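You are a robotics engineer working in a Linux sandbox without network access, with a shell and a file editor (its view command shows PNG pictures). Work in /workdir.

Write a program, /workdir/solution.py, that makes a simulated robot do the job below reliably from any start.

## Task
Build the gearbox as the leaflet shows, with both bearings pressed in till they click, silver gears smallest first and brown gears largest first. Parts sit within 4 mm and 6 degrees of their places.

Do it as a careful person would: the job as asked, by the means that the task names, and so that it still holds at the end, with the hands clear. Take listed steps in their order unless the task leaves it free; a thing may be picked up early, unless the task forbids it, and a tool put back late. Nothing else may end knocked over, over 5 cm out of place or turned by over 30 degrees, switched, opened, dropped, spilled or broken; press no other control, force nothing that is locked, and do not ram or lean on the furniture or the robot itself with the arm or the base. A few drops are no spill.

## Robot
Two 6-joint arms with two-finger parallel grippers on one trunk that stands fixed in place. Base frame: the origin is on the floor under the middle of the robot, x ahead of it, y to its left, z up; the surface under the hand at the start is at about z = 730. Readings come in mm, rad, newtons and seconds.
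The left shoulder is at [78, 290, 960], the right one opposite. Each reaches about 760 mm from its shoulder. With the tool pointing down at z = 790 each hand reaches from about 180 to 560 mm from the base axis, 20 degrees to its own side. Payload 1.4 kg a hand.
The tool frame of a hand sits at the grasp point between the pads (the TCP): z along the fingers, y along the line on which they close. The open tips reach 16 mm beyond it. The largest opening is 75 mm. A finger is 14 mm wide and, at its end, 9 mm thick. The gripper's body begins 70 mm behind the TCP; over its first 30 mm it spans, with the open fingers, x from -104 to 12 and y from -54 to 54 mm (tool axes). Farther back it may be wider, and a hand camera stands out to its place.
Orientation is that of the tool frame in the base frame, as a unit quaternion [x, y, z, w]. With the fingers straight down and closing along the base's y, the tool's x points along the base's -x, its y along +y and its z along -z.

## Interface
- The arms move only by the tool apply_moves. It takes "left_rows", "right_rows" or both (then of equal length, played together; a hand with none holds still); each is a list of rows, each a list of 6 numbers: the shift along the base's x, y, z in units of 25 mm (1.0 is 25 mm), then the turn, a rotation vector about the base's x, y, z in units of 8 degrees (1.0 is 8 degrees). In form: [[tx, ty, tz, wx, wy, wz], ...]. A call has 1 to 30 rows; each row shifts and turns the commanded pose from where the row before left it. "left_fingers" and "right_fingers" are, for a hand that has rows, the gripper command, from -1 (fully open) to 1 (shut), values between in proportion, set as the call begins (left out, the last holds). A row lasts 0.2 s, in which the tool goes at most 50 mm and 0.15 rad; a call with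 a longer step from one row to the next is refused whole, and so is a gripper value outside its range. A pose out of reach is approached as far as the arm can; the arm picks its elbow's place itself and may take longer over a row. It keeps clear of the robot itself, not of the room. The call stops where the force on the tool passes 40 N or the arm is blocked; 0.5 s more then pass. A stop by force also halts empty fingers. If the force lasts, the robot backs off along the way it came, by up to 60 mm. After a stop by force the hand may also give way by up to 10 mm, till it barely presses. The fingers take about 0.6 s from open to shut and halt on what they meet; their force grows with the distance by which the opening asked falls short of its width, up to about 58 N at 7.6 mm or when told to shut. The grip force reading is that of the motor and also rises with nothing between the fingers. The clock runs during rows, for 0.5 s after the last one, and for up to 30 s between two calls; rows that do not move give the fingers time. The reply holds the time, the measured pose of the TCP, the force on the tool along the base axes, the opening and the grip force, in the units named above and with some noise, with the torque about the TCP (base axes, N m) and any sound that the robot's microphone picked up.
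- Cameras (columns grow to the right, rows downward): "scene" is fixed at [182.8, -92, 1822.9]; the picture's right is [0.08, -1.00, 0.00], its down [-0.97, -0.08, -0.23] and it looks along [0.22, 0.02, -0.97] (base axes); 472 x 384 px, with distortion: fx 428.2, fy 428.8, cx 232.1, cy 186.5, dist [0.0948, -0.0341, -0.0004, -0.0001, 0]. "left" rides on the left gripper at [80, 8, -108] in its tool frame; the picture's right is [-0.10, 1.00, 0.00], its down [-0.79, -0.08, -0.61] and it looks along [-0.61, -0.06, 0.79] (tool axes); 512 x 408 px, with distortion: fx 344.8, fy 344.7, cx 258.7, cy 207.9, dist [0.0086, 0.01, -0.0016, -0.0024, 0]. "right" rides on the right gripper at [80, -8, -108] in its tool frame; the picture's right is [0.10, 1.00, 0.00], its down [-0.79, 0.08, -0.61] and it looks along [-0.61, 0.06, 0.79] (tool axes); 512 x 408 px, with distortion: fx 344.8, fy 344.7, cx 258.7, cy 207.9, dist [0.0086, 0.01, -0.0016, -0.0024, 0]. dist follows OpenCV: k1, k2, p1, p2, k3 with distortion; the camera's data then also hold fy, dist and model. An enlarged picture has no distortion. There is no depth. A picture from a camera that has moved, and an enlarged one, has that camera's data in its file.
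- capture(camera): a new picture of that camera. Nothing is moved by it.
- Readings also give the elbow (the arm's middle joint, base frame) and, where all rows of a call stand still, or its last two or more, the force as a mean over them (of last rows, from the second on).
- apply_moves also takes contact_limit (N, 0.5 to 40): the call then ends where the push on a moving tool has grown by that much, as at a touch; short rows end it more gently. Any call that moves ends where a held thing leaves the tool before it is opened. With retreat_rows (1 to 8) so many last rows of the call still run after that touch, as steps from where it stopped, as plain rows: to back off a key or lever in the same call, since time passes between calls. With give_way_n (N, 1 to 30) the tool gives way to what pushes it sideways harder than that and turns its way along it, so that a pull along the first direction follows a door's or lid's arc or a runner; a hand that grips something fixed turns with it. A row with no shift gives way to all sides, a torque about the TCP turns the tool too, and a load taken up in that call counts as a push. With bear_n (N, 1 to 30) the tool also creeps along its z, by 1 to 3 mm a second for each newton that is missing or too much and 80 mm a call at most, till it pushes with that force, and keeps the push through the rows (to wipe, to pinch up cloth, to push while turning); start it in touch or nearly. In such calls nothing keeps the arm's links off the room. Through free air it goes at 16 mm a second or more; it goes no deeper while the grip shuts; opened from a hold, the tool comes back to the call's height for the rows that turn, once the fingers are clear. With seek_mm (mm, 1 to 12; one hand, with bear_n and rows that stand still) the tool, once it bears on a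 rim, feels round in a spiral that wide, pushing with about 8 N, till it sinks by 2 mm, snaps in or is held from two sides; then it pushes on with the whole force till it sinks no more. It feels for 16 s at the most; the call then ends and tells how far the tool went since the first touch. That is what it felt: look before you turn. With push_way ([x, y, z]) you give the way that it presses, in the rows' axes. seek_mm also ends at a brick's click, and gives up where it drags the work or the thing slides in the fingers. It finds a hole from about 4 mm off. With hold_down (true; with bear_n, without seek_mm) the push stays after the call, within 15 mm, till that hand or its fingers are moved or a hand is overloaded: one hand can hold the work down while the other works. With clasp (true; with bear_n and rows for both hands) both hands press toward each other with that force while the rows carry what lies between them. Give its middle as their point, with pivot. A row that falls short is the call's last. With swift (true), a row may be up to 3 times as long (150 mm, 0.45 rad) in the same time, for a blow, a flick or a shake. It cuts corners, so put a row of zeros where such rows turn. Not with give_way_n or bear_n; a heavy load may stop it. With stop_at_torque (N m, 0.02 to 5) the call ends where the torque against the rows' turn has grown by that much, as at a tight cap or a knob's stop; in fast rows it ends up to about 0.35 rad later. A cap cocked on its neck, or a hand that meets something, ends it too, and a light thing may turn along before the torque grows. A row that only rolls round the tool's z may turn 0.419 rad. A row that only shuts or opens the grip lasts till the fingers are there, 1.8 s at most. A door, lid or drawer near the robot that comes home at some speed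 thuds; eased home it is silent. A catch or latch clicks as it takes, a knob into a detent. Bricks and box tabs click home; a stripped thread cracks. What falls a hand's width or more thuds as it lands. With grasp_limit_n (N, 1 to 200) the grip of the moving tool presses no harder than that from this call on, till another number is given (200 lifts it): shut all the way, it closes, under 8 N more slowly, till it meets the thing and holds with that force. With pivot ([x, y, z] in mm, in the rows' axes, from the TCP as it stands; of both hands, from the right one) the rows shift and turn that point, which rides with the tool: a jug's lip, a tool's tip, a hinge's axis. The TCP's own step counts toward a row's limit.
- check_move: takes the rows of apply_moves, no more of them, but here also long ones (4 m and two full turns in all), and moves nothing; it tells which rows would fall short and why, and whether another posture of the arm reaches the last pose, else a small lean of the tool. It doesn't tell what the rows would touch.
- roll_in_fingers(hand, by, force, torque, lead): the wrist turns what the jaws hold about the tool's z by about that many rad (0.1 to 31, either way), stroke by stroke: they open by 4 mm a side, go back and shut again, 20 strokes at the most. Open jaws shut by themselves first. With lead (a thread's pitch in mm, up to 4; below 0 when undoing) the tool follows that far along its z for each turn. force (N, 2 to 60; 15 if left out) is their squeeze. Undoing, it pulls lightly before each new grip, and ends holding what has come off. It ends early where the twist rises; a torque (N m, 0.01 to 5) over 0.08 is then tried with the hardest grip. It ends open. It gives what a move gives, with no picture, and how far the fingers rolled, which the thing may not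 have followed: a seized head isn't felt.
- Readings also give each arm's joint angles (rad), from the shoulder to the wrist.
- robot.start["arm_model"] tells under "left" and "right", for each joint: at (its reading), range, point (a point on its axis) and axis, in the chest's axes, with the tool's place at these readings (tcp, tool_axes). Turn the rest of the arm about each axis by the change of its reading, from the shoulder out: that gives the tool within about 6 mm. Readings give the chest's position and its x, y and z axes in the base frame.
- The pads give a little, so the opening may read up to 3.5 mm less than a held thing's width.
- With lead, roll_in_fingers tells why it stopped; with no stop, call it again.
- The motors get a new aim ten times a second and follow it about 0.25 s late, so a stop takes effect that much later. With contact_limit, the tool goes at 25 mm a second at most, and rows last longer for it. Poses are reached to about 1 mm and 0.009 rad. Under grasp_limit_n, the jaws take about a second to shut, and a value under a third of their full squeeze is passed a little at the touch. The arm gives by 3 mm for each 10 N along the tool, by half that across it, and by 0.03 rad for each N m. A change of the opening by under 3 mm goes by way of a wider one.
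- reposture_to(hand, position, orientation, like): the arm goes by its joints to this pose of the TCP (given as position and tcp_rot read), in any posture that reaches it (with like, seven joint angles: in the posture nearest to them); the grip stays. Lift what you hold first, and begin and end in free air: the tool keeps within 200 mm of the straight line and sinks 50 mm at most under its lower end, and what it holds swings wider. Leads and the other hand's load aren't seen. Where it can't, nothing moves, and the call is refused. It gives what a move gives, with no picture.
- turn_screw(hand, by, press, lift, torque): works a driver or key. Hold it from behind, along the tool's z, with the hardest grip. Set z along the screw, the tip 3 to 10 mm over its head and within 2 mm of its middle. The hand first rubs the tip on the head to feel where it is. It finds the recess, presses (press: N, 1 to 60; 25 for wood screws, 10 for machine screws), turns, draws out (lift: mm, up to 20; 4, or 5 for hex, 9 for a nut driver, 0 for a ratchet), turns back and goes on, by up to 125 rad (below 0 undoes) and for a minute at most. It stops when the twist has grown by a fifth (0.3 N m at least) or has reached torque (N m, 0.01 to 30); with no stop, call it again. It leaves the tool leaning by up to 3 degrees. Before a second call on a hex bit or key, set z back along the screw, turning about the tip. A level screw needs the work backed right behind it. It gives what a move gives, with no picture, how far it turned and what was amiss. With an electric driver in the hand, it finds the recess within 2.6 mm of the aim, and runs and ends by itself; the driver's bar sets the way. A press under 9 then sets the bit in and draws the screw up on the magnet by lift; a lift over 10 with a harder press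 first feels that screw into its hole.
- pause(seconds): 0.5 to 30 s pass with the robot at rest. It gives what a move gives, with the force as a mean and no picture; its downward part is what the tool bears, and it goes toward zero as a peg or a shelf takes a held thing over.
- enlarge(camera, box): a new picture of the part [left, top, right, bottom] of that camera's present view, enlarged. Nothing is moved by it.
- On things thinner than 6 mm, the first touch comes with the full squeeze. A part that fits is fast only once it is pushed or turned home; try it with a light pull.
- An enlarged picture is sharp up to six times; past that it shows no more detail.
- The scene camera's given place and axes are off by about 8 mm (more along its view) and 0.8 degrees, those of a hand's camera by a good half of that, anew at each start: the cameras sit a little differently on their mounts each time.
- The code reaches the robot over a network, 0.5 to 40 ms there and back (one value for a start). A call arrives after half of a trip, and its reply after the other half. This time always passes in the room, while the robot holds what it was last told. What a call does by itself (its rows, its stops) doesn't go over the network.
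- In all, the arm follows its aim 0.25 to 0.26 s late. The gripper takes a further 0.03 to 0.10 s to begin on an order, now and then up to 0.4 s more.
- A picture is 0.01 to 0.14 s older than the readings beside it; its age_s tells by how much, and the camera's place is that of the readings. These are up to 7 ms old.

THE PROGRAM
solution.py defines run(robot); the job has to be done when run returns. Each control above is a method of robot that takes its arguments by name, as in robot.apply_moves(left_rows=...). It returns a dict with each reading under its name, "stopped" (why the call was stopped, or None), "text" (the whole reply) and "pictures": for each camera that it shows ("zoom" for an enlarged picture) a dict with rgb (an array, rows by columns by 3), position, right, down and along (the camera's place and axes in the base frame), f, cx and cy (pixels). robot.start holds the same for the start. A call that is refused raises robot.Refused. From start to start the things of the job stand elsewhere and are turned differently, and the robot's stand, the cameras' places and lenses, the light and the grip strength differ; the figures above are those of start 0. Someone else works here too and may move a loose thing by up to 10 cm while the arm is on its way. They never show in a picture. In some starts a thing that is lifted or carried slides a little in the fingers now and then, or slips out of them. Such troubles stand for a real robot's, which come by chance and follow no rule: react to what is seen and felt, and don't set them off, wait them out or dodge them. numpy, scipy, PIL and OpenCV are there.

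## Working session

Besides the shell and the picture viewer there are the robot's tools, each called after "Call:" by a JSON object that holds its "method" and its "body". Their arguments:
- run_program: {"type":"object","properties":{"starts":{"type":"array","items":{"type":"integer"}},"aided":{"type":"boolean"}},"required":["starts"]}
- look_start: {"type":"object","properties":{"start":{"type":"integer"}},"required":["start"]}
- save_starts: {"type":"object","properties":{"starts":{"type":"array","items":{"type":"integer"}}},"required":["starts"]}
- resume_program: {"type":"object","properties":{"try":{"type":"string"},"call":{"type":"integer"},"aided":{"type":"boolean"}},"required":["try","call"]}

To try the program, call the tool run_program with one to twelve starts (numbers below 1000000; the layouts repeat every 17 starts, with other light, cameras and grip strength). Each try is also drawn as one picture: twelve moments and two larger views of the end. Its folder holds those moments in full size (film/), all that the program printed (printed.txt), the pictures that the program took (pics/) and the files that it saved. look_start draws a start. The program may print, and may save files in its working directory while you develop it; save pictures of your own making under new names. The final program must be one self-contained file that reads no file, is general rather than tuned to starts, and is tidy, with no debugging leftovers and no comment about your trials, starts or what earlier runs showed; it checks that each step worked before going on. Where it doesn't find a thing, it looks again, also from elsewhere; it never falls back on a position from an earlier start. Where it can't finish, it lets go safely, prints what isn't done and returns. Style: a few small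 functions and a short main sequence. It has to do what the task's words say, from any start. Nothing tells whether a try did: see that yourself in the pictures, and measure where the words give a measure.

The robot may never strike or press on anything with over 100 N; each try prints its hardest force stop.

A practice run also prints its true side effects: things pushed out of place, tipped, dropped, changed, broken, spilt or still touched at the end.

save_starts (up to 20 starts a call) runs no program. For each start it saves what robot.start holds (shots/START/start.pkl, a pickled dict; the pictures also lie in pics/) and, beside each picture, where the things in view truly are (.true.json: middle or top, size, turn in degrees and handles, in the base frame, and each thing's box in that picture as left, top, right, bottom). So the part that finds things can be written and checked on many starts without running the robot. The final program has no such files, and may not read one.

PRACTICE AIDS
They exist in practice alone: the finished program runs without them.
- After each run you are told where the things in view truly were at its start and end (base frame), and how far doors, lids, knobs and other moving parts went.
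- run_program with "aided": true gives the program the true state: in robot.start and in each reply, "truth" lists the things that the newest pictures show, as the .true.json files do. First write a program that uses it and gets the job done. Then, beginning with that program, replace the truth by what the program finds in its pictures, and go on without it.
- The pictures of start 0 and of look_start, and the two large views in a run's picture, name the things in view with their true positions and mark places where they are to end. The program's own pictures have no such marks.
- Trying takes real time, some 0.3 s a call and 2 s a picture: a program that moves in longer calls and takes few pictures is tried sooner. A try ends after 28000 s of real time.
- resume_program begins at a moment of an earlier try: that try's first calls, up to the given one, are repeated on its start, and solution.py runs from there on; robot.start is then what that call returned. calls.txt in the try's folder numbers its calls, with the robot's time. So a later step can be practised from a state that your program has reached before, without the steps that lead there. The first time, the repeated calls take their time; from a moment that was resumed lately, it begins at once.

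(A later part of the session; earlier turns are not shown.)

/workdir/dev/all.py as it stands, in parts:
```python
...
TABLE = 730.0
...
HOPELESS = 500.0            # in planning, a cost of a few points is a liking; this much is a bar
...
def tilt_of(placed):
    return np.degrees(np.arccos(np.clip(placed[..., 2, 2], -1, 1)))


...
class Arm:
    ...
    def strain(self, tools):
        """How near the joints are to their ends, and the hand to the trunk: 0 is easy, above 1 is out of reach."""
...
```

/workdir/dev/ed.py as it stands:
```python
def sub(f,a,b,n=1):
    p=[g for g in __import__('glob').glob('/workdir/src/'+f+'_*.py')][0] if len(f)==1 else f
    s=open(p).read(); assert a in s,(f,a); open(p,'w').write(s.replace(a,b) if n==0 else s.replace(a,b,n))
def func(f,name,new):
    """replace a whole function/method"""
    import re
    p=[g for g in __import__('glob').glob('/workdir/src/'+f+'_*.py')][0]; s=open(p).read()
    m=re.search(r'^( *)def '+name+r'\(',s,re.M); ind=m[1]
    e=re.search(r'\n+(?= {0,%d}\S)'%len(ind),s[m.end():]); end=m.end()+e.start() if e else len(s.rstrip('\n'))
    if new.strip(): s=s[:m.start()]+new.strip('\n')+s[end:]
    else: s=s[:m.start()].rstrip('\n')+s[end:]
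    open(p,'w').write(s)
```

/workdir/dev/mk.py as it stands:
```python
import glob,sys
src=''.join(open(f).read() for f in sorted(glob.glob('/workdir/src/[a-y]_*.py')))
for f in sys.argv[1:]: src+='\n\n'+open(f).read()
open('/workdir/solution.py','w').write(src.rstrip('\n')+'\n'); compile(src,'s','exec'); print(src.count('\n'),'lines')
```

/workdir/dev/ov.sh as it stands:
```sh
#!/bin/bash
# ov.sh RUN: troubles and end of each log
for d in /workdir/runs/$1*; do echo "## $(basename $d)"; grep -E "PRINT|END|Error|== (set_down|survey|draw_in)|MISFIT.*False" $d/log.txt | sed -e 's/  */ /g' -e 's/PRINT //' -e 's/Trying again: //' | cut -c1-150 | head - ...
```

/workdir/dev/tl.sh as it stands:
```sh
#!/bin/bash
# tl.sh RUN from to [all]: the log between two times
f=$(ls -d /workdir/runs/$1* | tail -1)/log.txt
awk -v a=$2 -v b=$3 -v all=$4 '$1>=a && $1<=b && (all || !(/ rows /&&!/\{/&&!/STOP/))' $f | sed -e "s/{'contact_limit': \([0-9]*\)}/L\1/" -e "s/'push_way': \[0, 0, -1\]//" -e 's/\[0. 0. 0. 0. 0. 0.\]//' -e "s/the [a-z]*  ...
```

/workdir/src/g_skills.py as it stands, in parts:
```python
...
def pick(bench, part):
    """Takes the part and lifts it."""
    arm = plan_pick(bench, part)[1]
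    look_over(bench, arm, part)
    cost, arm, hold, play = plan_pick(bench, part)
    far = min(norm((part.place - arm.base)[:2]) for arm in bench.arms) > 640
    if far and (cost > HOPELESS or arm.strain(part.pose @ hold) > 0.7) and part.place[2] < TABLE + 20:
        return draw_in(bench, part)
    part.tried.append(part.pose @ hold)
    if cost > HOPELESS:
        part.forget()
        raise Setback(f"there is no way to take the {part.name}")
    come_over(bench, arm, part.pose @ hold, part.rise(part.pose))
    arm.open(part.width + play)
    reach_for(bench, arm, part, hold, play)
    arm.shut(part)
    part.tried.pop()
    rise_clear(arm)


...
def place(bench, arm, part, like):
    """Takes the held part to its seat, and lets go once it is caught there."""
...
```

```bash
cd /workdir/dev; for s in 28 11; do grep -E "==|plan|pitch|bear_n|small brown|hold" ../runs/037_start$s/log.txt | sed -e 's/  */ /g' | cut -c1-160 | awk '$1>235' | head -40; echo; done
```

```text
 240.4 == deliver right small brown gear calls 153
 240.4 hold small brown gear [ 4.7 -0. 13. ] slant 50.9 side 0.0 w 37.5
 240.4 == set_down right calls 153
 264.4 pitch 52.75205410538575
 270.9 PRINT Stopped, as dev stop. Not built in: small bearing, large bearing, silver shaft, brown shaft, large brown gear, small silver gear, medium brown gear

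 243.4 see#56 small brown gear 0.65 c1.0 [ 758.3 -396.5 739.5] d [ 1.1 -1.8 2.4] tilt 0.7
 243.4 plan small brown gear cost 548.4 right slant 51 off 4 pitch 51 head -9 skew 0 play 14 at [ 758.4 -396.4 739.5]
 243.4 == draw_in small brown gear calls 146
 260.8 see#58 small brown gear 0.70 c1.0 [ 764.5 -398.5 733.4] d [ 6.2 -2.1 -6.2] tilt 0.8
 263.6 see#59 small brown gear 0.52 c1.0 [ 765. -399.3 737. ] d [ 0.5 -0.8 3.6] tilt 1.0
 265.7 see#60 small brown gear 0.46 c1.0 [ 764.9 -396. 737.8] d [-0.1 3.2 0.8] tilt 0.7
 271.6 pitch 63.172266354547794
 276.3 r rows 20 [-39.6 5.5 0. 0. 0. 0. ] {'bear_n': 2, 'push_way': [0, 0, -1]} -> [ 747.1 -393.8 787. ] F [ 5.6 -0.6 4.8] w 74.6 s0.16 
 281.5 == pick small brown gear calls 167
 281.5 plan small brown gear cost 42.9 right slant 51 off 4 pitch 51 head -3 skew 0 play 14 at [ 745. -393.2 737.8]
 288.6 see#63 small brown gear 0.63 c1.0 [ 731.7 -391.5 738. ] d [-13.3 1.7 0.2] tilt 0.9
 288.6 plan small brown gear cost 33.8 right slant 51 off 4 pitch 51 head -13 skew 0 play 14 at [ 731.8 -391.4 738. ]
 302.4 see#65 small brown gear 0.54 c0.4 [ 735.7 -393.7 737.9] d [ 3.9 -2.3 -0.2] tilt 0.7
 310.7 see#66 small brown gear 0.42 c0.5 [ 735.9 -393.2 737.2] d [ 0.1 0.4 -0.7] tilt 1.5
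 324.3 == deliver right small brown gear calls 189
 324.3 hold small brown gear [ 4.7 -0. 15.7] slant 50.9 side 0.0 w 37.6
 324.3 == set_down right calls 189
 348.3 pitch 52.84304999307877
 354.8 PRINT Stopped, as dev stop. Not built in: small bearing, large bearing, silver shaft, brown shaft, large brown gear, small silver gear, medium brown gear
```

```bash
cd /workdir/dev && python3 - <<'E'
import sys; sys.path.insert(0,'/workdir/dev')
from ed import *
sub('g','''    if far and (cost > HOPELESS or arm.strain(part.pose @ hold) > 0.7) and part.place[2] < TABLE + 20:''',
'''    flat_ring = isinstance(part, (Gear, Bearing)) and tilt_of(part.pose) < 15
    if far and flat_ring and (cost > HOPELESS or arm.strain(part.pose @ hold) > 0.7):''')
E
python3 mk.py x_log.py; rm -rf /workdir/src_038; cp -r /workdir/src /workdir/src_038; df -h /workdir | tail -1
```

```text
1686 lines
/dev/vda        252G  6.8G   75G   9% /
```

Call:
{"method": "run_program", "body": {"starts": [54,62,53,56,61,63,65,59,64,57,58,60]}}

```text
start 54: the program ran to its end; ended at 370 s after 211 calls; force stops 0; side effects: none; picture: runs/038_start54/film.png
truly, at the start (base frame, mm): silver gear shaft middle [300.0, 343.0, 769.0], turned -42.0 degrees; small silver gear middle [590.0, 248.0, 736.0], turned -136.0 degrees; medium silver gear middle [458.0, -138.0, 736.0], turned -174.0 degrees; large silver gear middle [580.0, -150.0, 740.0], turned 71.0 degrees; brown gear shaft middle [402.0, 313.0, 769.0], turned 111.0 degrees; large brown gear middle [568.0, 8.0, 740.0], turned -53.0 degrees; medium brown gear middle [503.0, 304.0, 736.0], turned -11.0 degrees; small brown gear middle [442.0, -219.0, 736.0], turned 170.0 degrees; shaft bridge middle [316.0, -253.0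, 736.0], turned -128.0 degrees; small red-sealed bearing middle [255.0, -70.0, 734.0], turned -9.0 degrees; large red-sealed bearing middle [291.0, 56.0, 741.0], turned -79.0 degrees; shaft block middle [375.0, 203.0, 742.0], turned -90.0 degrees; yellow bump stop middle [340.0, 480.0, 741.0], turned -90.0 degrees; black spring cap middle [440.0, 460.0, 739.0], turned -90.0 degrees; long gear tray middle [568.0, -37.0, 735.0], turned -91.0 degrees
truly, at the end (base frame, mm): silver gear shaft middle [344.0, 339.0, 740.0], turned -102.0 degrees; small silver gear middle [590.0, 248.0, 736.0], turned -136.0 degrees; medium silver gear middle [458.0, -138.0, 736.0], turned -174.0 degrees; large silver gear middle [580.0, -150.0, 740.0], turned 71.0 degrees; brown gear shaft middle [402.0, 313.0, 769.0], turned 111.0 degrees; large brown gear middle [568.0, 8.0, 740.0], turned -53.0 degrees; medium brown gear middle [503.0, 304.0, 736.0], turned -11.0 degrees; small brown gear middle [442.0, -219.0, 736.0], turned 170.0 degrees; shaft bridge middle [316.0, -253.0, 736.0], turned -128.0 degrees; large red-sealed bearing middle [375.0, -26.0, 758.0], turned -121.0 degrees; yellow bump stop middle [340.0, 480.0, 741.0], turned -90.0 degrees; shaft block middle [375.0, 203.0, 742.0], turned -90.0 degrees; black spring cap middle [440.0, 460.0, 739.0], turned -90.0 degrees; cork clutch disc middle [368.0, -435.0, 744.0], turned -90.0 degrees; cork clutch disc middle [368.0, -579.0, 744.0], turned -76.0 degrees; ribbed drain board middle [440.0, -507.0, 736.0], turned -90.0 degrees
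CRASH
fitted 2 loose False

start 62: the program ran to its end; ended at 361 s after 214 calls; force stops 0; side effects: none; picture: runs/038_start62/film.png
truly, at the start (base frame, mm): silver gear shaft middle [471.0, 53.0, 777.0], turned -177.0 degrees; small silver gear middle [377.0, -103.0, 736.0], turned -129.0 degrees; medium silver gear middle [446.0, -264.0, 736.0], turned 12.0 degrees; large silver gear middle [625.0, 104.0, 740.0], turned 18.0 degrees; brown gear shaft middle [397.0, 229.0, 742.0], turned 13.0 degrees; large brown gear middle [666.0, -8.0, 740.0], turned 22.0 degrees; medium brown gear middle [490.0, 278.0, 736.0], turned -83.0 degrees; small brown gear middle [757.0, -366.0, 736.0], turned 42.0 degrees; shaft bridge middle [451.0, -364.0, 736.0], turned 29.0 degrees; small red-sealed bearing middle [548.0, -31.0, 742.0], turned -102.0 degrees; large red-sealed bearing middle [629.0, 209.0, 736.0], turned 34.0 degrees; yellow bump stop middle [440.0, 380.0, 741.0], turned -90.0 degrees; spring collar middle [440.0, 610.0, 739.0], turned -90.0 degrees; shaft block middle [444.0, 102.0, 742.0], turned -94.0 degrees; black spring cap middle [540.0, 360.0, 739.0], turned -90.0 degrees; red shock spring middle [610.0, 600.0, 787.0], turned -90.0 degrees
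truly, at the end (base frame, mm): silver gear shaft middle [471.0, 53.0, 777.0], turned -177.0 degrees; small silver gear middle [377.0, -103.0, 736.0], turned -129.0 degrees; medium silver gear middle [446.0, -264.0, 736.0], turned 12.0 degrees; large silver gear middle [625.0, 104.0, 740.0], turned 18.0 degrees; brown gear shaft middle [397.0, 229.0, 742.0], turned 13.0 degrees; large brown gear middle [666.0, -8.0, 740.0], turned 22.0 degrees; medium brown gear middle [490.0, 278.0, 736.0], turned -83.0 degrees; small brown gear middle [757.0, -366.0, 736.0], turned 42.0 degrees; shaft bridge middle [451.0, -364.0, 736.0], turned 29.0 degrees; small red-sealed bearing middle [548.0, -31.0, 742.0], turned -102.0 degrees; large red-sealed bearing middle [629.0, 209.0, 736.0], turned 34.0 degrees; long gear tray middle [645.0, -105.0, 735.0], turned -90.0 degrees; shaft block middle [444.0, 102.0, 742.0], turned -94.0 degrees; yellow bump stop middle [440.0, 380.0, 741.0], turned -90.0 degrees; spring collar middle [440.0, 610.0, 739.0], turned -90.0 degrees; gearbox leaflet middle [874.0, -90.0, 863.0], turned -98.0 degrees
CRASH
fitted 0 loose False

start 53: the program ran to its end; ended at 278 s after 155 calls; force stops 0; side effects: none; picture: runs/038_start53/film.png
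truly, at the start (base frame, mm): silver gear shaft middle [422.0, 342.0, 769.0], turned 71.0 degrees; small silver gear middle [527.0, 212.0, 740.0], turned 144.0 degrees; medium silver gear middle [381.0, -83.0, 736.0], turned 148.0 degrees; large silver gear middle [227.0, 121.0, 736.0], turned 13.0 degrees; brown gear shaft middle [319.0, 325.0, 777.0], turned -7.0 degrees; large brown gear middle [500.0, 86.0, 740.0], turned 68.0 degrees; medium brown gear middle [484.0, 307.0, 740.0], turned -9.0 degrees; small brown gear middle [574.0, -20.0, 736.0], turned 52.0 degrees; shaft bridge middle [248.0, -149.0, 736.0], turned -90.0 degrees; small red-sealed bearing middle [489.0, 427.0, 734.0], turned -154.0 degrees; large red-sealed bearing middle [411.0, 141.0, 741.0], turned -100.0 degrees; cork clutch disc middle [318.0, -335.0, 744.0], turned -90.0 degrees; cork clutch disc middle [318.0, -479.0, 744.0], turned -76.0 degrees; ribbed drain board middle [390.0, -407.0, 736.0], turned -90.0 degrees; yellow bump stop middle [290.0, 580.0, 741.0], turned -90.0 degrees; cork clutch disc middle [462.0, -335.0, 744.0], turned -62.0 degrees
truly, at the end (base frame, mm): small silver gear middle [527.0, 212.0, 740.0], turned 144.0 degrees; medium silver gear middle [381.0, -83.0, 736.0], turned 148.0 degrees; large silver gear middle [345.0, -190.0, 736.0], turned -131.0 degrees; brown gear shaft middle [319.0, 325.0, 777.0], turned -7.0 degrees; large brown gear middle [500.0, 86.0, 740.0], turned 68.0 degrees; small brown gear middle [574.0, -20.0, 736.0], turned 52.0 degrees; shaft bridge middle [248.0, -149.0, 736.0], turned -90.0 degrees; small red-sealed bearing middle [418.0, 468.0, 734.0], turned -143.0 degrees; large red-sealed bearing middle [411.0, 141.0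, 741.0], turned -100.0 degrees; shaft block middle [304.0, 337.0, 742.0], turned -98.0 degrees; black spring cap middle [390.0, 560.0, 739.0], turned -90.0 degrees; yellow bump stop middle [290.0, 580.0, 741.0], turned -90.0 degrees; cork clutch disc middle [318.0, -479.0, 744.0], turned -76.0 degrees; cork clutch disc middle [318.0, -335.0, 744.0], turned -90.0 degrees; ribbed drain board middle [390.0, -407.0, 736.0], turned -90.0 degrees; cork clutch disc middle [462.0, -479.0, 744.0], turned -48.0 degrees
CRASH
fitted 0 loose False

start 56: the program ran to its end; ended at 255 s after 174 calls; force stops 1, the hardest at 43 N; side effects: none; picture: runs/038_start56/film.png
truly, at the start (base frame, mm): silver gear shaft middle [450.0, 55.0, 746.0], turned 74.0 degrees; small silver gear middle [250.0, 279.0, 736.0], turned 58.0 degrees; medium silver gear middle [301.0, -304.0, 736.0], turned 152.0 degrees; large silver gear middle [510.0, -290.0, 740.0], turned 103.0 degrees; brown gear shaft middle [311.0, -167.0, 777.0], turned -44.0 degrees; large brown gear middle [495.0, 92.0, 740.0], turned 114.0 degrees; medium brown gear middle [465.0, 172.0, 740.0], turned 60.0 degrees; small brown gear middle [487.0, -47.0, 740.0], turned 12.0 degrees; shaft bridge middle [231.0, -162.0, 736.0], turned 93.0 degrees; small red-sealed bearing middle [225.0, 203.0, 734.0], turned 145.0 degrees; large red-sealed bearing middle [226.0, 32.0, 736.0], turned -75.0 degrees; yellow bump stop middle [290.0, 430.0, 741.0], turned -90.0 degrees; black spring cap middle [390.0, 410.0, 739.0], turned -90.0 degrees; long gear tray middle [498.0, -71.0, 735.0], turned -89.0 degrees; spring collar middle [290.0, 660.0, 739.0], turned -90.0 degrees; red shock spring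 middle [460.0, 650.0, 787.0], turned -90.0 degrees
truly, at the end (base frame, mm): silver gear shaft middle [450.0, 55.0, 746.0], turned 74.0 degrees; small silver gear middle [250.0, 279.0, 736.0], turned 58.0 degrees; medium silver gear middle [301.0, -304.0, 736.0], turned 152.0 degrees; large silver gear middle [510.0, -290.0, 740.0], turned 103.0 degrees; brown gear shaft middle [311.0, -167.0, 777.0], turned -44.0 degrees; large brown gear middle [495.0, 92.0, 740.0], turned 114.0 degrees; medium brown gear middle [465.0, 172.0, 740.0], turned 60.0 degrees; small brown gear middle [487.0, -47.0, 740.0], turned 12.0 degrees; shaft bridge middle [231.0, -162.0, 736.0], turned 93.0 degrees; small red-sealed bearing middle [225.0, 203.0, 734.0], turned 145.0 degrees; large red-sealed bearing middle [226.0, 32.0, 736.0], turned -75.0 degrees; yellow bump stop middle [290.0, 430.0, 741.0], turned -90.0 degrees; cork clutch disc middle [318.0, -485.0, 744.0], turned -90.0 degrees; black spring cap middle [390.0, 410.0, 739.0], turned -90.0 degrees; spring collar middle [290.0, 660.0, 739.0], turned -90.0 degrees; cork clutch disc middle [318.0, -629.0, 744.0], turned -76.0 degrees
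fitted 0 loose False

start 61: the program ran to its end; ended at 1138 s after 660 calls; force stops 0; side effects: none; picture: runs/038_start61/film.png
truly, at the start (base frame, mm): silver gear shaft middle [588.0, -51.0, 769.0], turned -160.0 degrees; small silver gear middle [361.0, 247.0, 736.0], turned 50.0 degrees; medium silver gear middle [375.0, -395.0, 736.0], turned -141.0 degrees; large silver gear middle [496.0, -194.0, 740.0], turned -9.0 degrees; brown gear shaft middle [441.0, -100.0, 746.0], turned -134.0 degrees; large brown gear middle [525.0, 26.0, 740.0], turned 151.0 degrees; medium brown gear middle [503.0, -111.0, 740.0], turned 153.0 degrees; small brown gear middle [416.0, -41.0, 740.0], turned 19.0 degrees; shaft bridge middle [263.0, -281.0, 736.0], turned -55.0 degrees; small red-sealed bearing middle [601.0, 203.0, 734.0], turned -93.0 degrees; large red-sealed bearing middle [277.0, 120.0, 744.0], turned 142.0 degrees; yellow bump stop middle [290.0, 380.0, 741.0], turned -90.0 degrees; black spring cap middle [390.0, 360.0, 739.0], turned -90.0 degrees; red shock spring middle [460.0, 600.0, 787.0], turned -90.0 degrees; spring collar middle [290.0, 610.0, 739.0], turned -90.0 degrees; long gear tray middle [520.0, -108.0, 735.0], turned -94.0 degrees
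truly, at the end (base frame, mm): silver gear shaft middle [325.0, -83.0, 782.0], turned -141.0 degrees; small silver gear middle [325.0, -84.0, 773.0], turned 157.0 degrees; medium silver gear middle [325.0, -83.0, 786.0], turned 5.0 degrees; large silver gear middle [326.0, -84.0, 799.0], turned 62.0 degrees; brown gear shaft middle [325.0, -127.0, 782.0], turned -66.0 degrees; large brown gear middle [325.0, -127.0, 773.0], turned 70.0 degrees; medium brown gear middle [325.0, -127.0, 786.0], turned -171.0 degrees; small brown gear middle [325.0, -127.0, 799.0], turned 102.0 degrees; shaft bridge middle [325.0, -105.0, 813.0], turned 90.0 degrees; yellow bump stop middle [290.0, 380.0, 741.0], turned -90.0 degrees; cork clutch disc middle [318.0, -535.0, 744.0], turned -90.0 degrees; spring collar middle [290.0, 610.0, 739.0], turned -90.0 degrees; black spring cap middle [390.0, 360.0, 739.0], turned -90.0 degrees; red shock spring middle [460.0, 600.0, 787.0], turned -90.0 degrees; ribbed drain board middle [390.0, -607.0, 736.0], turned -90.0 degrees; cork clutch disc middle [462.0, -535.0, 744.0], turned -62.0 degrees
fitted 11 loose False

start 63: the program ran to its end; ended at 423 s after 245 calls; force stops 0; side effects: none; picture: runs/038_start63/film.png
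truly, at the start (base frame, mm): silver gear shaft middle [313.0, 171.0, 748.0], turned -3.0 degrees; small silver gear middle [631.0, -44.0, 736.0], turned -93.0 degrees; medium silver gear middle [632.0, -290.0, 736.0], turned -178.0 degrees; large silver gear middle [324.0, -149.0, 736.0], turned 152.0 degrees; brown gear shaft middle [389.0, -117.0, 777.0], turned -6.0 degrees; large brown gear middle [543.0, -34.0, 740.0], turned -175.0 degrees; medium brown gear middle [555.0, 221.0, 740.0], turned 128.0 degrees; small brown gear middle [575.0, -127.0, 740.0], turned 92.0 degrees; shaft bridge middle [365.0, -221.0, 736.0], turned -14.0 degrees; small red-sealed bearing middle [584.0, 313.0, 734.0], turned 3.0 degrees; large red-sealed bearing middle [433.0, 312.0, 736.0], turned -56.0 degrees; yellow bump stop middle [340.0, 480.0, 741.0], turned -90.0 degrees; cork clutch disc middle [368.0, -435.0, 744.0], turned -90.0 degrees; cork clutch disc middle [368.0, -579.0, 744.0], turned -76.0 degrees; black spring cap middle [440.0, 460.0, 739.0], turned -90.0 degrees; ribbed drain board middle [440.0, -507.0, 736.0], turned -90.0 degrees
truly, at the end (base frame, mm): silver gear shaft middle [313.0, 171.0, 748.0], turned -3.0 degrees; small silver gear middle [631.0, -44.0, 736.0], turned -93.0 degrees; medium silver gear middle [632.0, -290.0, 736.0], turned -178.0 degrees; large silver gear middle [324.0, -149.0, 736.0], turned 152.0 degrees; brown gear shaft middle [389.0, -117.0, 777.0], turned -6.0 degrees; large brown gear middle [543.0, -34.0, 740.0], turned -175.0 degrees; medium brown gear middle [555.0, 221.0, 740.0], turned 128.0 degrees; small brown gear middle [575.0, -127.0, 740.0], turned 92.0 degrees; shaft bridge middle [365.0, -221.0, 736.0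], turned -14.0 degrees; small red-sealed bearing middle [375.0, 17.0, 760.0], turned -105.0 degrees; large red-sealed bearing middle [375.0, -27.0, 758.0], turned -14.0 degrees; long gear tray middle [545.0, -5.0, 735.0], turned -90.0 degrees; shaft block middle [375.0, 203.0, 742.0], turned -90.0 degrees; yellow bump stop middle [340.0, 480.0, 741.0], turned -90.0 degrees; black spring cap middle [440.0, 460.0, 739.0], turned -90.0 degrees; spring collar middle [340.0, 710.0, 739.0], turned -90.0 degrees
CRASH
fitted 2 loose False

start 65: the program ran to its end; ended at 308 s after 197 calls; force stops 0; side effects: none; picture: runs/038_start65/film.png
truly, at the start (base frame, mm): silver gear shaft middle [430.0, -49.0, 747.0], turned -111.0 degrees; small silver gear middle [451.0, 245.0, 736.0], turned -95.0 degrees; medium silver gear middle [490.0, -226.0, 740.0], turned 37.0 degrees; large silver gear middle [257.0, -256.0, 736.0], turned -40.0 degrees; brown gear shaft middle [577.0, -16.0, 769.0], turned -147.0 degrees; large brown gear middle [499.0, 132.0, 740.0], turned -71.0 degrees; medium brown gear middle [226.0, 48.0, 736.0], turned -160.0 degrees; small brown gear middle [490.0, -65.0, 740.0], turned 154.0 degrees; shaft bridge middle [285.0, -189.0, 736.0], turned 177.0 degrees; small red-sealed bearing middle [413.0, -108.0, 738.0], turned -180.0 degrees; large red-sealed bearing middle [442.0, 307.0, 736.0], turned -88.0 degrees; shaft block middle [325.0, 153.0, 742.0], turned -90.0 degrees; long gear tray middle [509.0, -81.0, 735.0], turned -88.0 degrees; cork clutch disc middle [318.0, -485.0, 744.0], turned -90.0 degrees; yellow bump stop middle [290.0, 430.0, 741.0], turned -90.0 degrees; black spring cap middle [390.0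, 410.0, 739.0], turned -90.0 degrees
truly, at the end (base frame, mm): silver gear shaft middle [430.0, -49.0, 747.0], turned -111.0 degrees; small silver gear middle [451.0, 245.0, 736.0], turned -95.0 degrees; medium silver gear middle [490.0, -226.0, 740.0], turned 37.0 degrees; large silver gear middle [257.0, -256.0, 736.0], turned -40.0 degrees; brown gear shaft middle [577.0, -16.0, 769.0], turned -147.0 degrees; large brown gear middle [499.0, 132.0, 740.0], turned -71.0 degrees; medium brown gear middle [226.0, 48.0, 736.0], turned -160.0 degrees; small brown gear middle [490.0, -65.0, 740.0], turned 154.0 degrees; shaft bridge middle [285.0, -189.0, 736.0], turned 177.0 degrees; small red-sealed bearing middle [413.0, -108.0, 738.0], turned -180.0 degrees; large red-sealed bearing middle [442.0, 307.0, 736.0], turned -88.0 degrees; yellow bump stop middle [290.0, 430.0, 741.0], turned -90.0 degrees; cork clutch disc middle [318.0, -485.0, 744.0], turned -90.0 degrees; black spring cap middle [390.0, 410.0, 739.0], turned -90.0 degrees; cork clutch disc middle [318.0, -629.0, 744.0], turned -76.0 degrees; ribbed drain board middle [390.0, -557.0, 736.0], turned -90.0 degrees
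fitted 0 loose False

start 59: the program ran to its end; ended at 988 s after 605 calls; force stops 0; side effects: none; picture: runs/038_start59/film.png
truly, at the start (base frame, mm): silver gear shaft middle [461.0, 260.0, 769.0], turned -103.0 degrees; small silver gear middle [508.0, 276.0, 736.0], turned 102.0 degrees; medium silver gear middle [724.0, -264.0, 736.0], turned -143.0 degrees; large silver gear middle [461.0, -186.0, 740.0], turned -59.0 degrees; brown gear shaft middle [474.0, 328.0, 769.0], turned -106.0 degrees; large brown gear middle [597.0, -65.0, 740.0], turned 151.0 degrees; medium brown gear middle [591.0, -148.0, 740.0], turned 124.0 degrees; small brown gear middle [575.0, 79.0, 740.0], turned -6.0 degrees; shaft bridge middle [401.0, -289.0, 736.0], turned -12.0 degrees; small red-sealed bearing middle [427.0, 199.0, 742.0], turned -19.0 degrees; large red-sealed bearing middle [351.0, -188.0, 740.0], turned 45.0 degrees; yellow bump stop middle [390.0, 430.0, 741.0], turned -90.0 degrees; cork clutch disc middle [418.0, -485.0, 744.0], turned -90.0 degrees; black spring cap middle [490.0, 410.0, 739.0], turned -90.0 degrees; cork clutch disc middle [418.0, -629.0, 744.0], turned -76.0 degrees; spring collar middle [390.0, 660.0, 739.0], turned -90.0 degrees
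truly, at the end (base frame, mm): silver gear shaft middle [425.0, -33.0, 782.0], turned 180.0 degrees; medium silver gear middle [426.0, -33.0, 786.0], turned -126.0 degrees; large silver gear middle [425.0, -33.0, 799.0], turned 128.0 degrees; brown gear shaft middle [425.0, -77.0, 782.0], turned 175.0 degrees; large brown gear middle [425.0, -77.0, 773.0], turned 166.0 degrees; medium brown gear middle [425.0, -77.0, 786.0], turned 68.0 degrees; small brown gear middle [425.0, -77.0, 799.0], turned -54.0 degrees; shaft bridge middle [425.0, -55.0, 813.0], turned 90.0 degrees; small red-sealed bearing middle [425.0, -33.0, 760.0], turned -65.0 degrees; yellow bump stop middle [390.0, 430.0, 741.0], turned -90.0 degrees; cork clutch disc middle [418.0, -485.0, 744.0], turned -90.0 degrees; cork clutch disc middle [418.0, -629.0, 744.0], turned -76.0 degrees; black spring cap middle [490.0, 410.0, 739.0], turned -90.0 degrees; ribbed drain board middle [490.0, -557.0, 736.0], turned -90.0 degrees; spring collar middle [390.0, 660.0, 739.0], turned -90.0 degrees; shaft block middle [420.0, 153.0, 742.0], turned -90.0 degrees
fitted 11 loose False

start 64: the program ran to its end; ended at 1036 s after 640 calls; force stops 0; side effects: none; picture: runs/038_start64/film.png
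truly, at the start (base frame, mm): silver gear shaft middle [433.0, 76.0, 769.0], turned 151.0 degrees; small silver gear middle [315.0, 0.0, 736.0], turned -7.0 degrees; medium silver gear middle [718.0, -234.0, 736.0], turned -99.0 degrees; large silver gear middle [604.0, 148.0, 740.0], turned -20.0 degrees; brown gear shaft middle [675.0, 77.0, 769.0], turned -100.0 degrees; large brown gear middle [596.0, -10.0, 740.0], turned -52.0 degrees; medium brown gear middle [647.0, 267.0, 736.0], turned -106.0 degrees; small brown gear middle [520.0, -136.0, 736.0], turned 86.0 degrees; shaft bridge middle [389.0, -289.0, 736.0], turned 125.0 degrees; small red-sealed bearing middle [291.0, 87.0, 734.0], turned -126.0 degrees; large red-sealed bearing middle [350.0, 209.0, 744.0], turned -104.0 degrees; shaft block middle [417.0, 182.0, 742.0], turned -100.0 degrees; long gear tray middle [596.0, -55.0, 735.0], turned -90.0 degrees; black spring cap middle [490.0, 410.0, 739.0], turned -90.0 degrees
truly, at the end (base frame, mm): silver gear shaft middle [425.0, -33.0, 782.0], turned 79.0 degrees; small silver gear middle [425.0, -33.0, 773.0], turned -10.0 degrees; medium silver gear middle [425.0, -33.0, 786.0], turned 125.0 degrees; large silver gear middle [425.0, -33.0, 799.0], turned -91.0 degrees; brown gear shaft middle [425.0, -77.0, 782.0], turned -135.0 degrees; large brown gear middle [426.0, -76.0, 773.0], turned -68.0 degrees; medium brown gear middle [425.0, -76.0, 786.0], turned 164.0 degrees; small brown gear middle [425.0, -76.0, 799.0], turned 29.0 degrees; shaft bridge middle [425.0, -55.0, 813.0], turned -90.0 degrees; small red-sealed bearing middle [425.0, -33.0, 760.0], turned 177.0 degrees; large red-sealed bearing middle [425.0, -77.0, 758.0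], turned -179.0 degrees; yellow bump stop middle [390.0, 430.0, 741.0], turned -90.0 degrees; cork clutch disc middle [418.0, -485.0, 744.0], turned -90.0 degrees; black spring cap middle [490.0, 410.0, 739.0], turned -90.0 degrees; cork clutch disc middle [418.0, -629.0, 744.0], turned -76.0 degrees; spring collar middle [390.0, 660.0, 739.0], turned -90.0 degrees
fitted 11 loose False

start 57: the program ran to its end; ended at 808 s after 490 calls; force stops 0; side effects: none; picture: runs/038_start57/film.png
truly, at the start (base frame, mm): silver gear shaft middle [609.0, 207.0, 773.0], turned -156.0 degrees; small silver gear middle [573.0, -141.0, 740.0], turned 139.0 degrees; medium silver gear middle [467.0, -42.0, 739.0], turned -34.0 degrees; large silver gear middle [548.0, 68.0, 740.0], turned 91.0 degrees; brown gear shaft middle [288.0, -148.0, 769.0], turned 175.0 degrees; large brown gear middle [371.0, -196.0, 736.0], turned -114.0 degrees; medium brown gear middle [398.0, 342.0, 736.0], turned -178.0 degrees; small brown gear middle [528.0, -298.0, 736.0], turned -99.0 degrees; shaft bridge middle [445.0, -245.0, 736.0], turned -97.0 degrees; small red-sealed bearing middle [478.0, 333.0, 734.0], turned -119.0 degrees; large red-sealed bearing middle [454.0, 24.0, 743.0], turned 70.0 degrees; shaft block middle [375.0, 203.0, 742.0], turned -90.0 degrees; cork clutch disc middle [368.0, -435.0, 744.0], turned -90.0 degrees; cork clutch disc middle [368.0, -579.0, 744.0], turned -76.0 degrees; ribbed drain board middle [440.0, -507.0, 736.0], turned -90.0 degrees; cork clutch disc middle [512.0, -435.0, 744.0], turned -62.0 degrees
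truly, at the end (base frame, mm): silver gear shaft middle [375.0, 17.0, 782.0], turned 111.0 degrees; small silver gear middle [375.0, 17.0, 773.0], turned 94.0 degrees; medium silver gear middle [470.0, 51.0, 736.0], turned 37.0 degrees; large silver gear middle [548.0, 68.0, 740.0], turned 91.0 degrees; brown gear shaft middle [375.0, -26.0, 782.0], turned 133.0 degrees; large brown gear middle [375.0, -26.0, 773.0], turned -47.0 degrees; medium brown gear middle [375.0, -27.0, 786.0], turned 60.0 degrees; small brown gear middle [528.0, -298.0, 736.0], turned -99.0 degrees; shaft bridge middle [445.0, -245.0, 736.0], turned -97.0 degrees; small red-sealed bearing middle [375.0, 17.0, 760.0], turned 174.0 degrees; large red-sealed bearing middle [375.0, -27.0, 758.0], turned 145.0 degrees; long gear tray middle [571.0, 20.0, 735.0], turned -88.0 degrees; shaft block middle [375.0, 203.0, 742.0], turned -90.0 degrees; cork clutch disc middle [368.0, -435.0, 744.0], turned -90.0 degrees; cork clutch disc middle [368.0, -579.0, 744.0], turned -76.0 degrees; gearbox leaflet middle [787.0, -70.0, 863.0], turned -95.0 degrees
CRASH
fitted 7 loose False

start 58: the program ran to its end; ended at 936 s after 574 calls; force stops 0; side effects: none; picture: runs/038_start58/film.png
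truly, at the start (base frame, mm): silver gear shaft middle [599.0, 296.0, 769.0], turned -142.0 degrees; small silver gear middle [559.0, 33.0, 740.0], turned -139.0 degrees; medium silver gear middle [374.0, -203.0, 736.0], turned 43.0 degrees; large silver gear middle [611.0, 107.0, 740.0], turned 50.0 degrees; brown gear shaft middle [615.0, 242.0, 769.0], turned -27.0 degrees; large brown gear middle [321.0, 36.0, 736.0], turned -9.0 degrees; medium brown gear middle [490.0, 273.0, 736.0], turned 142.0 degrees; small brown gear middle [383.0, -356.0, 736.0], turned -162.0 degrees; shaft bridge middle [497.0, -274.0, 736.0], turned -92.0 degrees; small red-sealed bearing middle [347.0, -117.0, 741.0], turned -105.0 degrees; large red-sealed bearing middle [330.0, 178.0, 741.0], turned 74.0 degrees; shaft block middle [425.0, 153.0, 742.0], turned -90.0 degrees; yellow bump stop middle [390.0, 430.0, 741.0], turned -90.0 degrees; black spring cap middle [490.0, 410.0, 739.0], turned -90.0 degrees; long gear tray middle [606.0, -108.0, 735.0], turned -87.0 degrees
truly, at the end (base frame, mm): silver gear shaft middle [425.0, -34.0, 782.0], turned 170.0 degrees; medium silver gear middle [425.0, -34.0, 786.0], turned -150.0 degrees; large silver gear middle [425.0, -33.0, 799.0], turned -42.0 degrees; brown gear shaft middle [425.0, -77.0, 782.0], turned -111.0 degrees; large brown gear middle [425.0, -77.0, 773.0], turned -61.0 degrees; medium brown gear middle [425.0, -77.0, 786.0], turned 46.0 degrees; small brown gear middle [425.0, -77.0, 799.0], turned 149.0 degrees; shaft bridge middle [425.0, -55.0, 813.0], turned -90.0 degrees; large red-sealed bearing middle [425.0, -77.0, 758.0], turned -179.0 degrees; yellow bump stop middle [390.0, 430.0, 741.0],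 turned -90.0 degrees; cork clutch disc middle [418.0, -485.0, 744.0], turned -90.0 degrees; cork clutch disc middle [418.0, -629.0, 744.0], turned -76.0 degrees; black spring cap middle [490.0, 410.0, 739.0], turned -90.0 degrees; ribbed drain board middle [490.0, -557.0, 736.0], turned -90.0 degrees; cork clutch disc middle [562.0, -485.0, 744.0], turned -62.0 degrees
fitted 11 loose False

start 60: the program ran to its end; ended at 636 s after 374 calls; force stops 0; side effects: none; picture: runs/038_start60/film.png
truly, at the start (base frame, mm): silver gear shaft middle [285.0, 224.0, 769.0], turned 66.0 degrees; small silver gear middle [455.0, 287.0, 736.0], turned -8.0 degrees; medium silver gear middle [540.0, -367.0, 736.0], turned 157.0 degrees; large silver gear middle [404.0, -186.0, 740.0], turned -54.0 degrees; brown gear shaft middle [261.0, 135.0, 769.0], turned 131.0 degrees; large brown gear middle [600.0, 74.0, 740.0], turned 179.0 degrees; medium brown gear middle [560.0, 161.0, 740.0], turned 166.0 degrees; small brown gear middle [555.0, 13.0, 740.0], turned -178.0 degrees; shaft bridge middle [365.0, -285.0, 736.0], turned -17.0 degrees; small red-sealed bearing middle [352.0, 318.0, 734.0], turned 22.0 degrees; large red-sealed bearing middle [456.0, -4.0, 742.0], turned -115.0 degrees; shaft block middle [375.0, 153.0, 742.0], turned -90.0 degrees; long gear tray middle [571.0, -38.0, 735.0], turned -91.0 degrees; yellow bump stop middle [340.0, 430.0, 741.0], turned -90.0 degrees; black spring cap middle [440.0, 410.0, 739.0], turned -90.0 degrees; cork clutch disc middle [368.0, -485.0, 744.0], turned -90.0 degrees
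truly, at the end (base frame, mm): silver gear shaft middle [375.0, -33.0, 782.0], turned 2.0 degrees; small silver gear middle [547.0, 280.0, 736.0], turned -4.0 degrees; medium silver gear middle [540.0, -367.0, 736.0], turned 157.0 degrees; large silver gear middle [404.0, -186.0, 740.0], turned -54.0 degrees; brown gear shaft middle [375.0, -77.0, 782.0], turned 128.0 degrees; large brown gear middle [375.0, -76.0, 773.0], turned 71.0 degrees; medium brown gear middle [560.0, 161.0, 740.0], turned 166.0 degrees; small brown gear middle [555.0, 13.0, 740.0], turned -178.0 degrees; shaft bridge middle [365.0, -285.0, 736.0], turned -17.0 degrees; small red-sealed bearing middle [375.0, -33.0, 760.0], turned -87.0 degrees; large red-sealed bearing middle [375.0, -76.0, 758.0], turned -82.0 degrees; black spring cap middle [440.0, 410.0, 739.0], turned -90.0 degrees; shaft block middle [375.0, 153.0, 742.0], turned -90.0 degrees; yellow bump stop middle [340.0, 430.0, 741.0], turned -90.0 degrees; cork clutch disc middle [368.0, -485.0, 744.0], turned -90.0 degrees; long gear tray middle [571.0, -38.0, 735.0], turned -91.0 degrees
CRASH
fitted 5 loose False
```

```bash
cd /workdir/dev; ./ov.sh 038 12; grep -A16 Traceback ../runs/038_start54/log.txt | tail -12 | cut -c1-170
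```

```text
## 038_start53
 65.8 == survey
 191.8 == set_down right calls 117
 259.6 the small bearing is not where it should be.
 266.1 == survey
TypeError: can't multiply sequence by non-int of type 'numpy.bool'
 276.6 END real 352 cpu 57 calls 155 fitted 0 clicks 0 housing [322.8 86.8 730. ]
## 038_start54
 61.3 == survey
 356.5 the silver shaft is not where it should be.
 356.5 == survey
TypeError: can't multiply sequence by non-int of type 'numpy.bool'
 368.7 END real 439 cpu 65 calls 211 fitted 2 clicks 2 housing [386.4 -44.5 730. ]
## 038_start56
 63.7 == survey
 249.7 Stopped, as the left arm was stopped on its way. Not built in: small bearing, large bearing, silver shaft, brown shaft, large brown gear, small
 254.6 END real 340 cpu 53 calls 174 fitted 0 clicks 0 housing [337. -78.1 730. ]
## 038_start57
 59.5 == survey
 781.9 the medium silver gear is not where it should be.
 784.5 == survey
TypeError: can't multiply sequence by non-int of type 'numpy.bool'
 806.4 END real 770 cpu 130 calls 490 fitted 7 clicks 2 housing [366. -7.6 730. ]
## 038_start58
 59.8 == survey
 928.3 The gearbox is built.
 935.9 END real 884 cpu 146 calls 574 fitted 11 clicks 2 housing [419.9 -57.3 730. ]
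## 038_start59
 59.4 == survey
 706.0 == set_down right calls 440
 980.0 The gearbox is built.
 987.5 END real 934 cpu 155 calls 605 fitted 11 clicks 2 housing [415. -33.2 730. ]
## 038_start60
 65.0 == survey
 291.1 == set_down right calls 178
 616.7 the small silver gear is not where it should be.
 622.4 == survey
TypeError: can't multiply sequence by non-int of type 'numpy.bool'
 634.9 END real 650 cpu 104 calls 374 fitted 5 clicks 2 housing [373.3 -68.9 730. ]
## 038_start61
 61.3 == survey
 285.6 the small bearing did not go in.
 290.8 == set_down left calls 159
 627.9 == set_down right calls 346
1130.2 The gearbox is built.
1138.4 END real 1016 cpu 176 calls 660 fitted 11 clicks 2 housing [ 318.5 -129.6 730. ]
## 038_start62
 67.9 == survey
 311.9 the hand did not get over the small bearing.
 341.1 the small bearing is not where it should be.
 348.8 == survey
TypeError: can't multiply sequence by non-int of type 'numpy.bool'
 359.5 END real 432 cpu 81 calls 214 fitted 0 clicks 0 housing [ 489.7 -135.2 730. ]
## 038_start63
 63.4 == survey
 403.2 the silver shaft is not where it should be.
 403.2 == survey
TypeError: can't multiply sequence by non-int of type 'numpy.bool'
 421.9 END real 500 cpu 84 calls 245 fitted 2 clicks 2 housing [371.6 0.6 730. ]
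## 038_start64
 59.6 == survey
 434.7 == set_down left calls 263
 750.0 == set_down right calls 463
1028.7 The gearbox is built.
1035.9 END real 946 cpu 163 calls 640 fitted 11 clicks 2 housing [416.9 -57.2 730. ]
## 038_start65
 67.1 == survey
 302.2 Stopped, as the left arm was stopped on its way. Not built in: small bearing, large bearing, silver shaft, brown shaft, large brown gear, small
 307.5 END real 357 cpu 51 calls 197 fitted 0 clicks 0 housing [313. -65.5 730. ]
    work_on(bench, part)
    ~~~~~~~^^^^^^^^^^^^^
  File "solution.py", line 1670, in work_on
    _work(bench,part)
    ~~~~~^^^^^^^^^^^^
  File "solution.py", line 1563, in work_on
    pick(bench, part)
    ~~~~^^^^^^^^^^^^^
  File "solution.py", line 1607, in g
    r=f(*a,**k)
  File "solution.py", line 1607, in g
    r=f(*a,**k)
```

```bash
cd /workdir/dev; for s in 56 65; do echo "# $s"; grep -nE -B2 -A1 "STOP|HUMP" ../runs/038_start$s/log.txt | sed -e 's/  */ /g' | cut -c1-200 | head -40; done; grep -h HUMP ../runs/038*/log.txt | head
```

```text
# 56
97- 245.7 l rows 3 [ 43.5 9.6 -5.7 2.4 -11.4 -3.5] -> [520.6 308.7 897. ] F [-21.2 -9.1 23.9] w 72.1 s0.00 
98- 245.7 see#79 silver shaft 0.22 c1.0 [ 635.5 -215.6 690.2] d [ 13.4 -57.6 -26.5] tilt 100.0
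99: 249.7 l rows 6 [ 63.9 -131.2 -16.3 -8.2 -13.6 -19.5] -> [607.8 288.4 865.2] F [2.4 3.6 5.9] w 75.2 s0.09 STOP the force on the tool passed its stops so far: 1, the hardest at 43 N
100- 249.7 PRINT Stopped, as the left arm was stopped on its way. Not built in: small bearing, large bearing, silver shaft, brown shaft, large brown gear, small silver gear, medium brown gear, medium 
# 65
96- 297.1 l rows 24 [ -32.1 -334. -99.1 9.3 -22. -99.6] -> [178.4 117.2 899.1] F [-0.1 -0.4 1.5] w 75.2 s0.38 
97- 299.5 l rows 8 [ -2.4 129.5 13.9 7.5 5.8 27.5] -> [171.8 127.7 902.1] F [ 0.8 -2. 1.2] w 75.2 s0.29 
98: 302.2 l rows 7 [ 3.8 115.6 11.1 6.5 5.5 27.4] -> [172.4 129.3 902.5] F [0.1 0.6 0.1] w 75.2 s0.27 STOP the arm was blocked (arm near th stops so far: 1
99- 302.2 PRINT Stopped, as the left arm was stopped on its way. Not built in: small bearing, large bearing, silver shaft, brown shaft, large brown gear, small silver gear, medium brown gear, medium s
  33.8 HUMP 0.51 0.62 0.13 [-44.8 197.1  38.2   0.5  -0.3   0.3] [ 42.  305.7  59.3 -10.    0.3   1.7]
 344.9 HUMP 0.44 0.63 0.48 [ -46.   503.7 -100.8   -1.4   -5.4  106.3] [ -0.4 497.2 -90.7 -15.    0.    0.1]
```

```bash
cd /workdir/dev; ./tl.sh 038_start56 215 256 all | cut -c1-170 | tail -22; echo; ./tl.sh 038_start65 225 303 all | cut -c1-170| tail -26; cat ../runs/038_start65/calls.txt | tail -6 | cut -c1-400
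```

```text
 217.8 r rows 7 [-161.6 -19.5 -0.9 -0.1 0.5 8.4] -> [248.2 -96. 899. ] F [1.8 2.1 0.8] w 75.1 s0.00 
 224.5 r rows 18 [-43.8 -349.5 98.6 2.9 23.6 -25.7] -> [202.3 -441.2 997.6] F [0.5 -0.6 -1.2] w 75.1 s0.46 
 231.3 l rows 27 [134.2 -303.1 -93.4 -19.9 -18.3 -139.1] -> [329. 146.3 901.4] F [1.7 -0.2 0.6] w 74.8 s0.00 
 235.7 l rows 9 [-45.9 186.2 -1.2 -0.7 -0. 27.3] -> [283.1 326. 900.5] F [1.9 1. 1. ] w 74.8 s0.15 
 239.3 l rows 6 [134.6 -4.5 2. -0.4 0.3 6.7] -> [416.8 319.5 900.8] F [-1.6 -0.5 -0.3] w 74.8 s0.00 
 239.3 see#76 silver shaft 0.31 c1.0 [534.1 18. 782.6] d [-19.6 46.2 21.3] tilt 93.8
 239.3 see#77 silver shaft 0.30 c1.0 [566. 128.2 739.8] d [7. -13.1 -7.3] tilt 80.6
 243.6 l rows 7 [143.7 -2.3 1.5 0.6 0.4 3.8] -> [519. 310.2 907.5] F [-16.2 -4.9 10.4] w 73.9 s0.13 
 245.7 l rows 3 [43.5 9.6 -5.7 2.4 -11.4 -3.5] -> [520.6 308.7 897. ] F [-21.2 -9.1 23.9] w 72.1 s0.00 
 245.7 see#79 silver shaft 0.22 c1.0 [635.5 -215.6 690.2] d [13.4 -57.6 -26.5] tilt 100.0
 249.7 l rows 6 [63.9 -131.2 -16.3 -8.2 -13.6 -19.5] -> [607.8 288.4 865.2] F [2.4 3.6 5.9] w 75.2 s0.09 STOP the force on the tool passed its stops so far: 1, the hardes
 249.7 PRINT Stopped, as the left arm was stopped on its way. Not built in: small bearing, large bearing, silver shaft, brown shaft, large brown gear, small silver gear, 
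 254.6 l rows 22 [-404.8 165. 125.9 -4.3 23.6 111.1] -> [210.3 437.9 997.5] F [1.2 1.5 0.8] w 75.2 s0.15 stops so far: 1, the hardest at 43 N
 254.6 END real 340 cpu 53 calls 174 fitted 0 clicks 0 housing [337. -78.1 730. ]

 228.9 l rows 27 [107. -283.5 -97.4 -24.3 -18.7 -139.1] -> [302.6 162.4 897.9] F [0.1 -0.7 0.6] w 75.0 s0.00 
 233.5 l rows 9 [-45.1 176.5 -2.3 -0.8 -0.7 30. ] -> [254.8 334.6 896.2] F [1.7 0.3 0. ] w 75.0 s0.04 
 236.8 l rows 6 [136. -6.5 0.3 -0.4 0.3 6.2] -> [389.5 329.3 895.9] F [-3.7 -0.6 -0.4] w 75.0 s0.00 
 240.3 l rows 7 [142.3 -2.1 0.2 0.7 0.6 4. ] -> [493.8 316.7 901.2] F [-11.8 -3.8 10.1] w 74.0 s0.06 
 242.2 l rows 2 [40. 10.9 -4.3 2.2 -9.6 -3.4] -> [495.4 317.1 895.8] F [-25.9 -11. 21.2] w 72.5 s0.04 
 245.4 l rows 6 [60.1 -130.4 -22.2 -8.9 -13.4 -20.1] -> [583.3 246.2 851.1] F [-22.8 4.7 15.2] w 75.2 s0.26 
 247.7 l rows 3 [-25.7 -57.6 22.8 -8.1 2.6 -8.8] -> [611.6 152.5 891.6] F [-4.2 -0.4 -0.8] w 75.2 s0.42 
 251.6 l rows 9 [-178. 16.9 -2.1 20.5 18.2 2.8] -> [432.7 167.8 890. ] F [3.8 0.1 0. ] w 75.2 s0.00 
 258.6 l rows 25 [-223.7 284.8 107. 20.8 23.2 127.1] -> [209.3 448.6 997.4] F [-1.4 -1.2 -1.4] w 75.2 s0.31 
 264.1 r rows 25 [80.7 178.8 -89.9 11.6 -22.4 122.4] -> [267.2 -281.2 903.6] F [2.3 0.5 0.3] w 75.0 s0.00 
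 265.9 r rows 1 [7.3 -13.3 -2.4 0.6 -0.7 -0.2] -> [274.4 -293.3 902.6] F [-3. 0.3 -1.6] w 75.0 s0.00 
 270.1 r rows 11 [-72.1 -155.7 -2.6 -0.1 -0.1 -40.6] -> [210.1 -431.1 897.7] F [0.9 -1.6 -0.1] w 75.0 s0.30 
 273.6 r rows 7 [156.3 1.2 4.1 1.2 -0.4 4.5] -> [361.6 -435.2 902.4] F [-1.7 2.2 -1.3] w 75.0 s0.00 
 277.0 r rows 7 [155.4 -0.4 -0.5 -0.3 0.4 2.2] -> [522.6 -444.4 903.9] F [-3.6 1.3 -0.8] w 75.0 s0.00 
 280.5 r rows 8 [21.8 169.6 -2.4 0.2 0.8 18.7] -> [542.6 -279.6 899.4] F [-4.7 0.4 -1.3] w 75.0 s0.00 
 283.7 r rows 6 [-135.7 -10.9 0.2 -0.6 0.1 4.8] -> [401.8 -292.5 897.4] F [3.2 -0.2 -0.6] w 75.0 s0.00 
 291.0 r rows 22 [-206.5 -177.6 94.1 -9.3 23. -110.7] -> [206.4 -453.9 998.1] F [2. -0.6 0.6] w 75.0 s0.37 
 297.1 l rows 24 [-32.1 -334. -99.1 9.3 -22. -99.6] -> [178.4 117.2 899.1] F [-0.1 -0.4 1.5] w 75.2 s0.38 
 299.5 l rows 8 [-2.4 129.5 13.9 7.5 5.8 27.5] -> [171.8 127.7 902.1] F [0.8 -2. 1.2] w 75.2 s0.29 
 302.2 l rows 7 [3.8 115.6 11.1 6.5 5.5 27.4] -> [172.4 129.3 902.5] F [0.1 0.6 0.1] w 75.2 s0.27 STOP the arm was blocked (arm near th stops so far: 1
 302.2 PRINT Stopped, as the left arm was stopped on its way. Not built in: small bearing, large bearing, silver shaft, brown shaft, large brown gear, small silver gear, 
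192 298.1 s pause
193 298.1 s enlarge
194 299.5 s apply_moves
195 300.6 s pause
196 302.2 s apply_moves
197 307.5 s apply_moves
```

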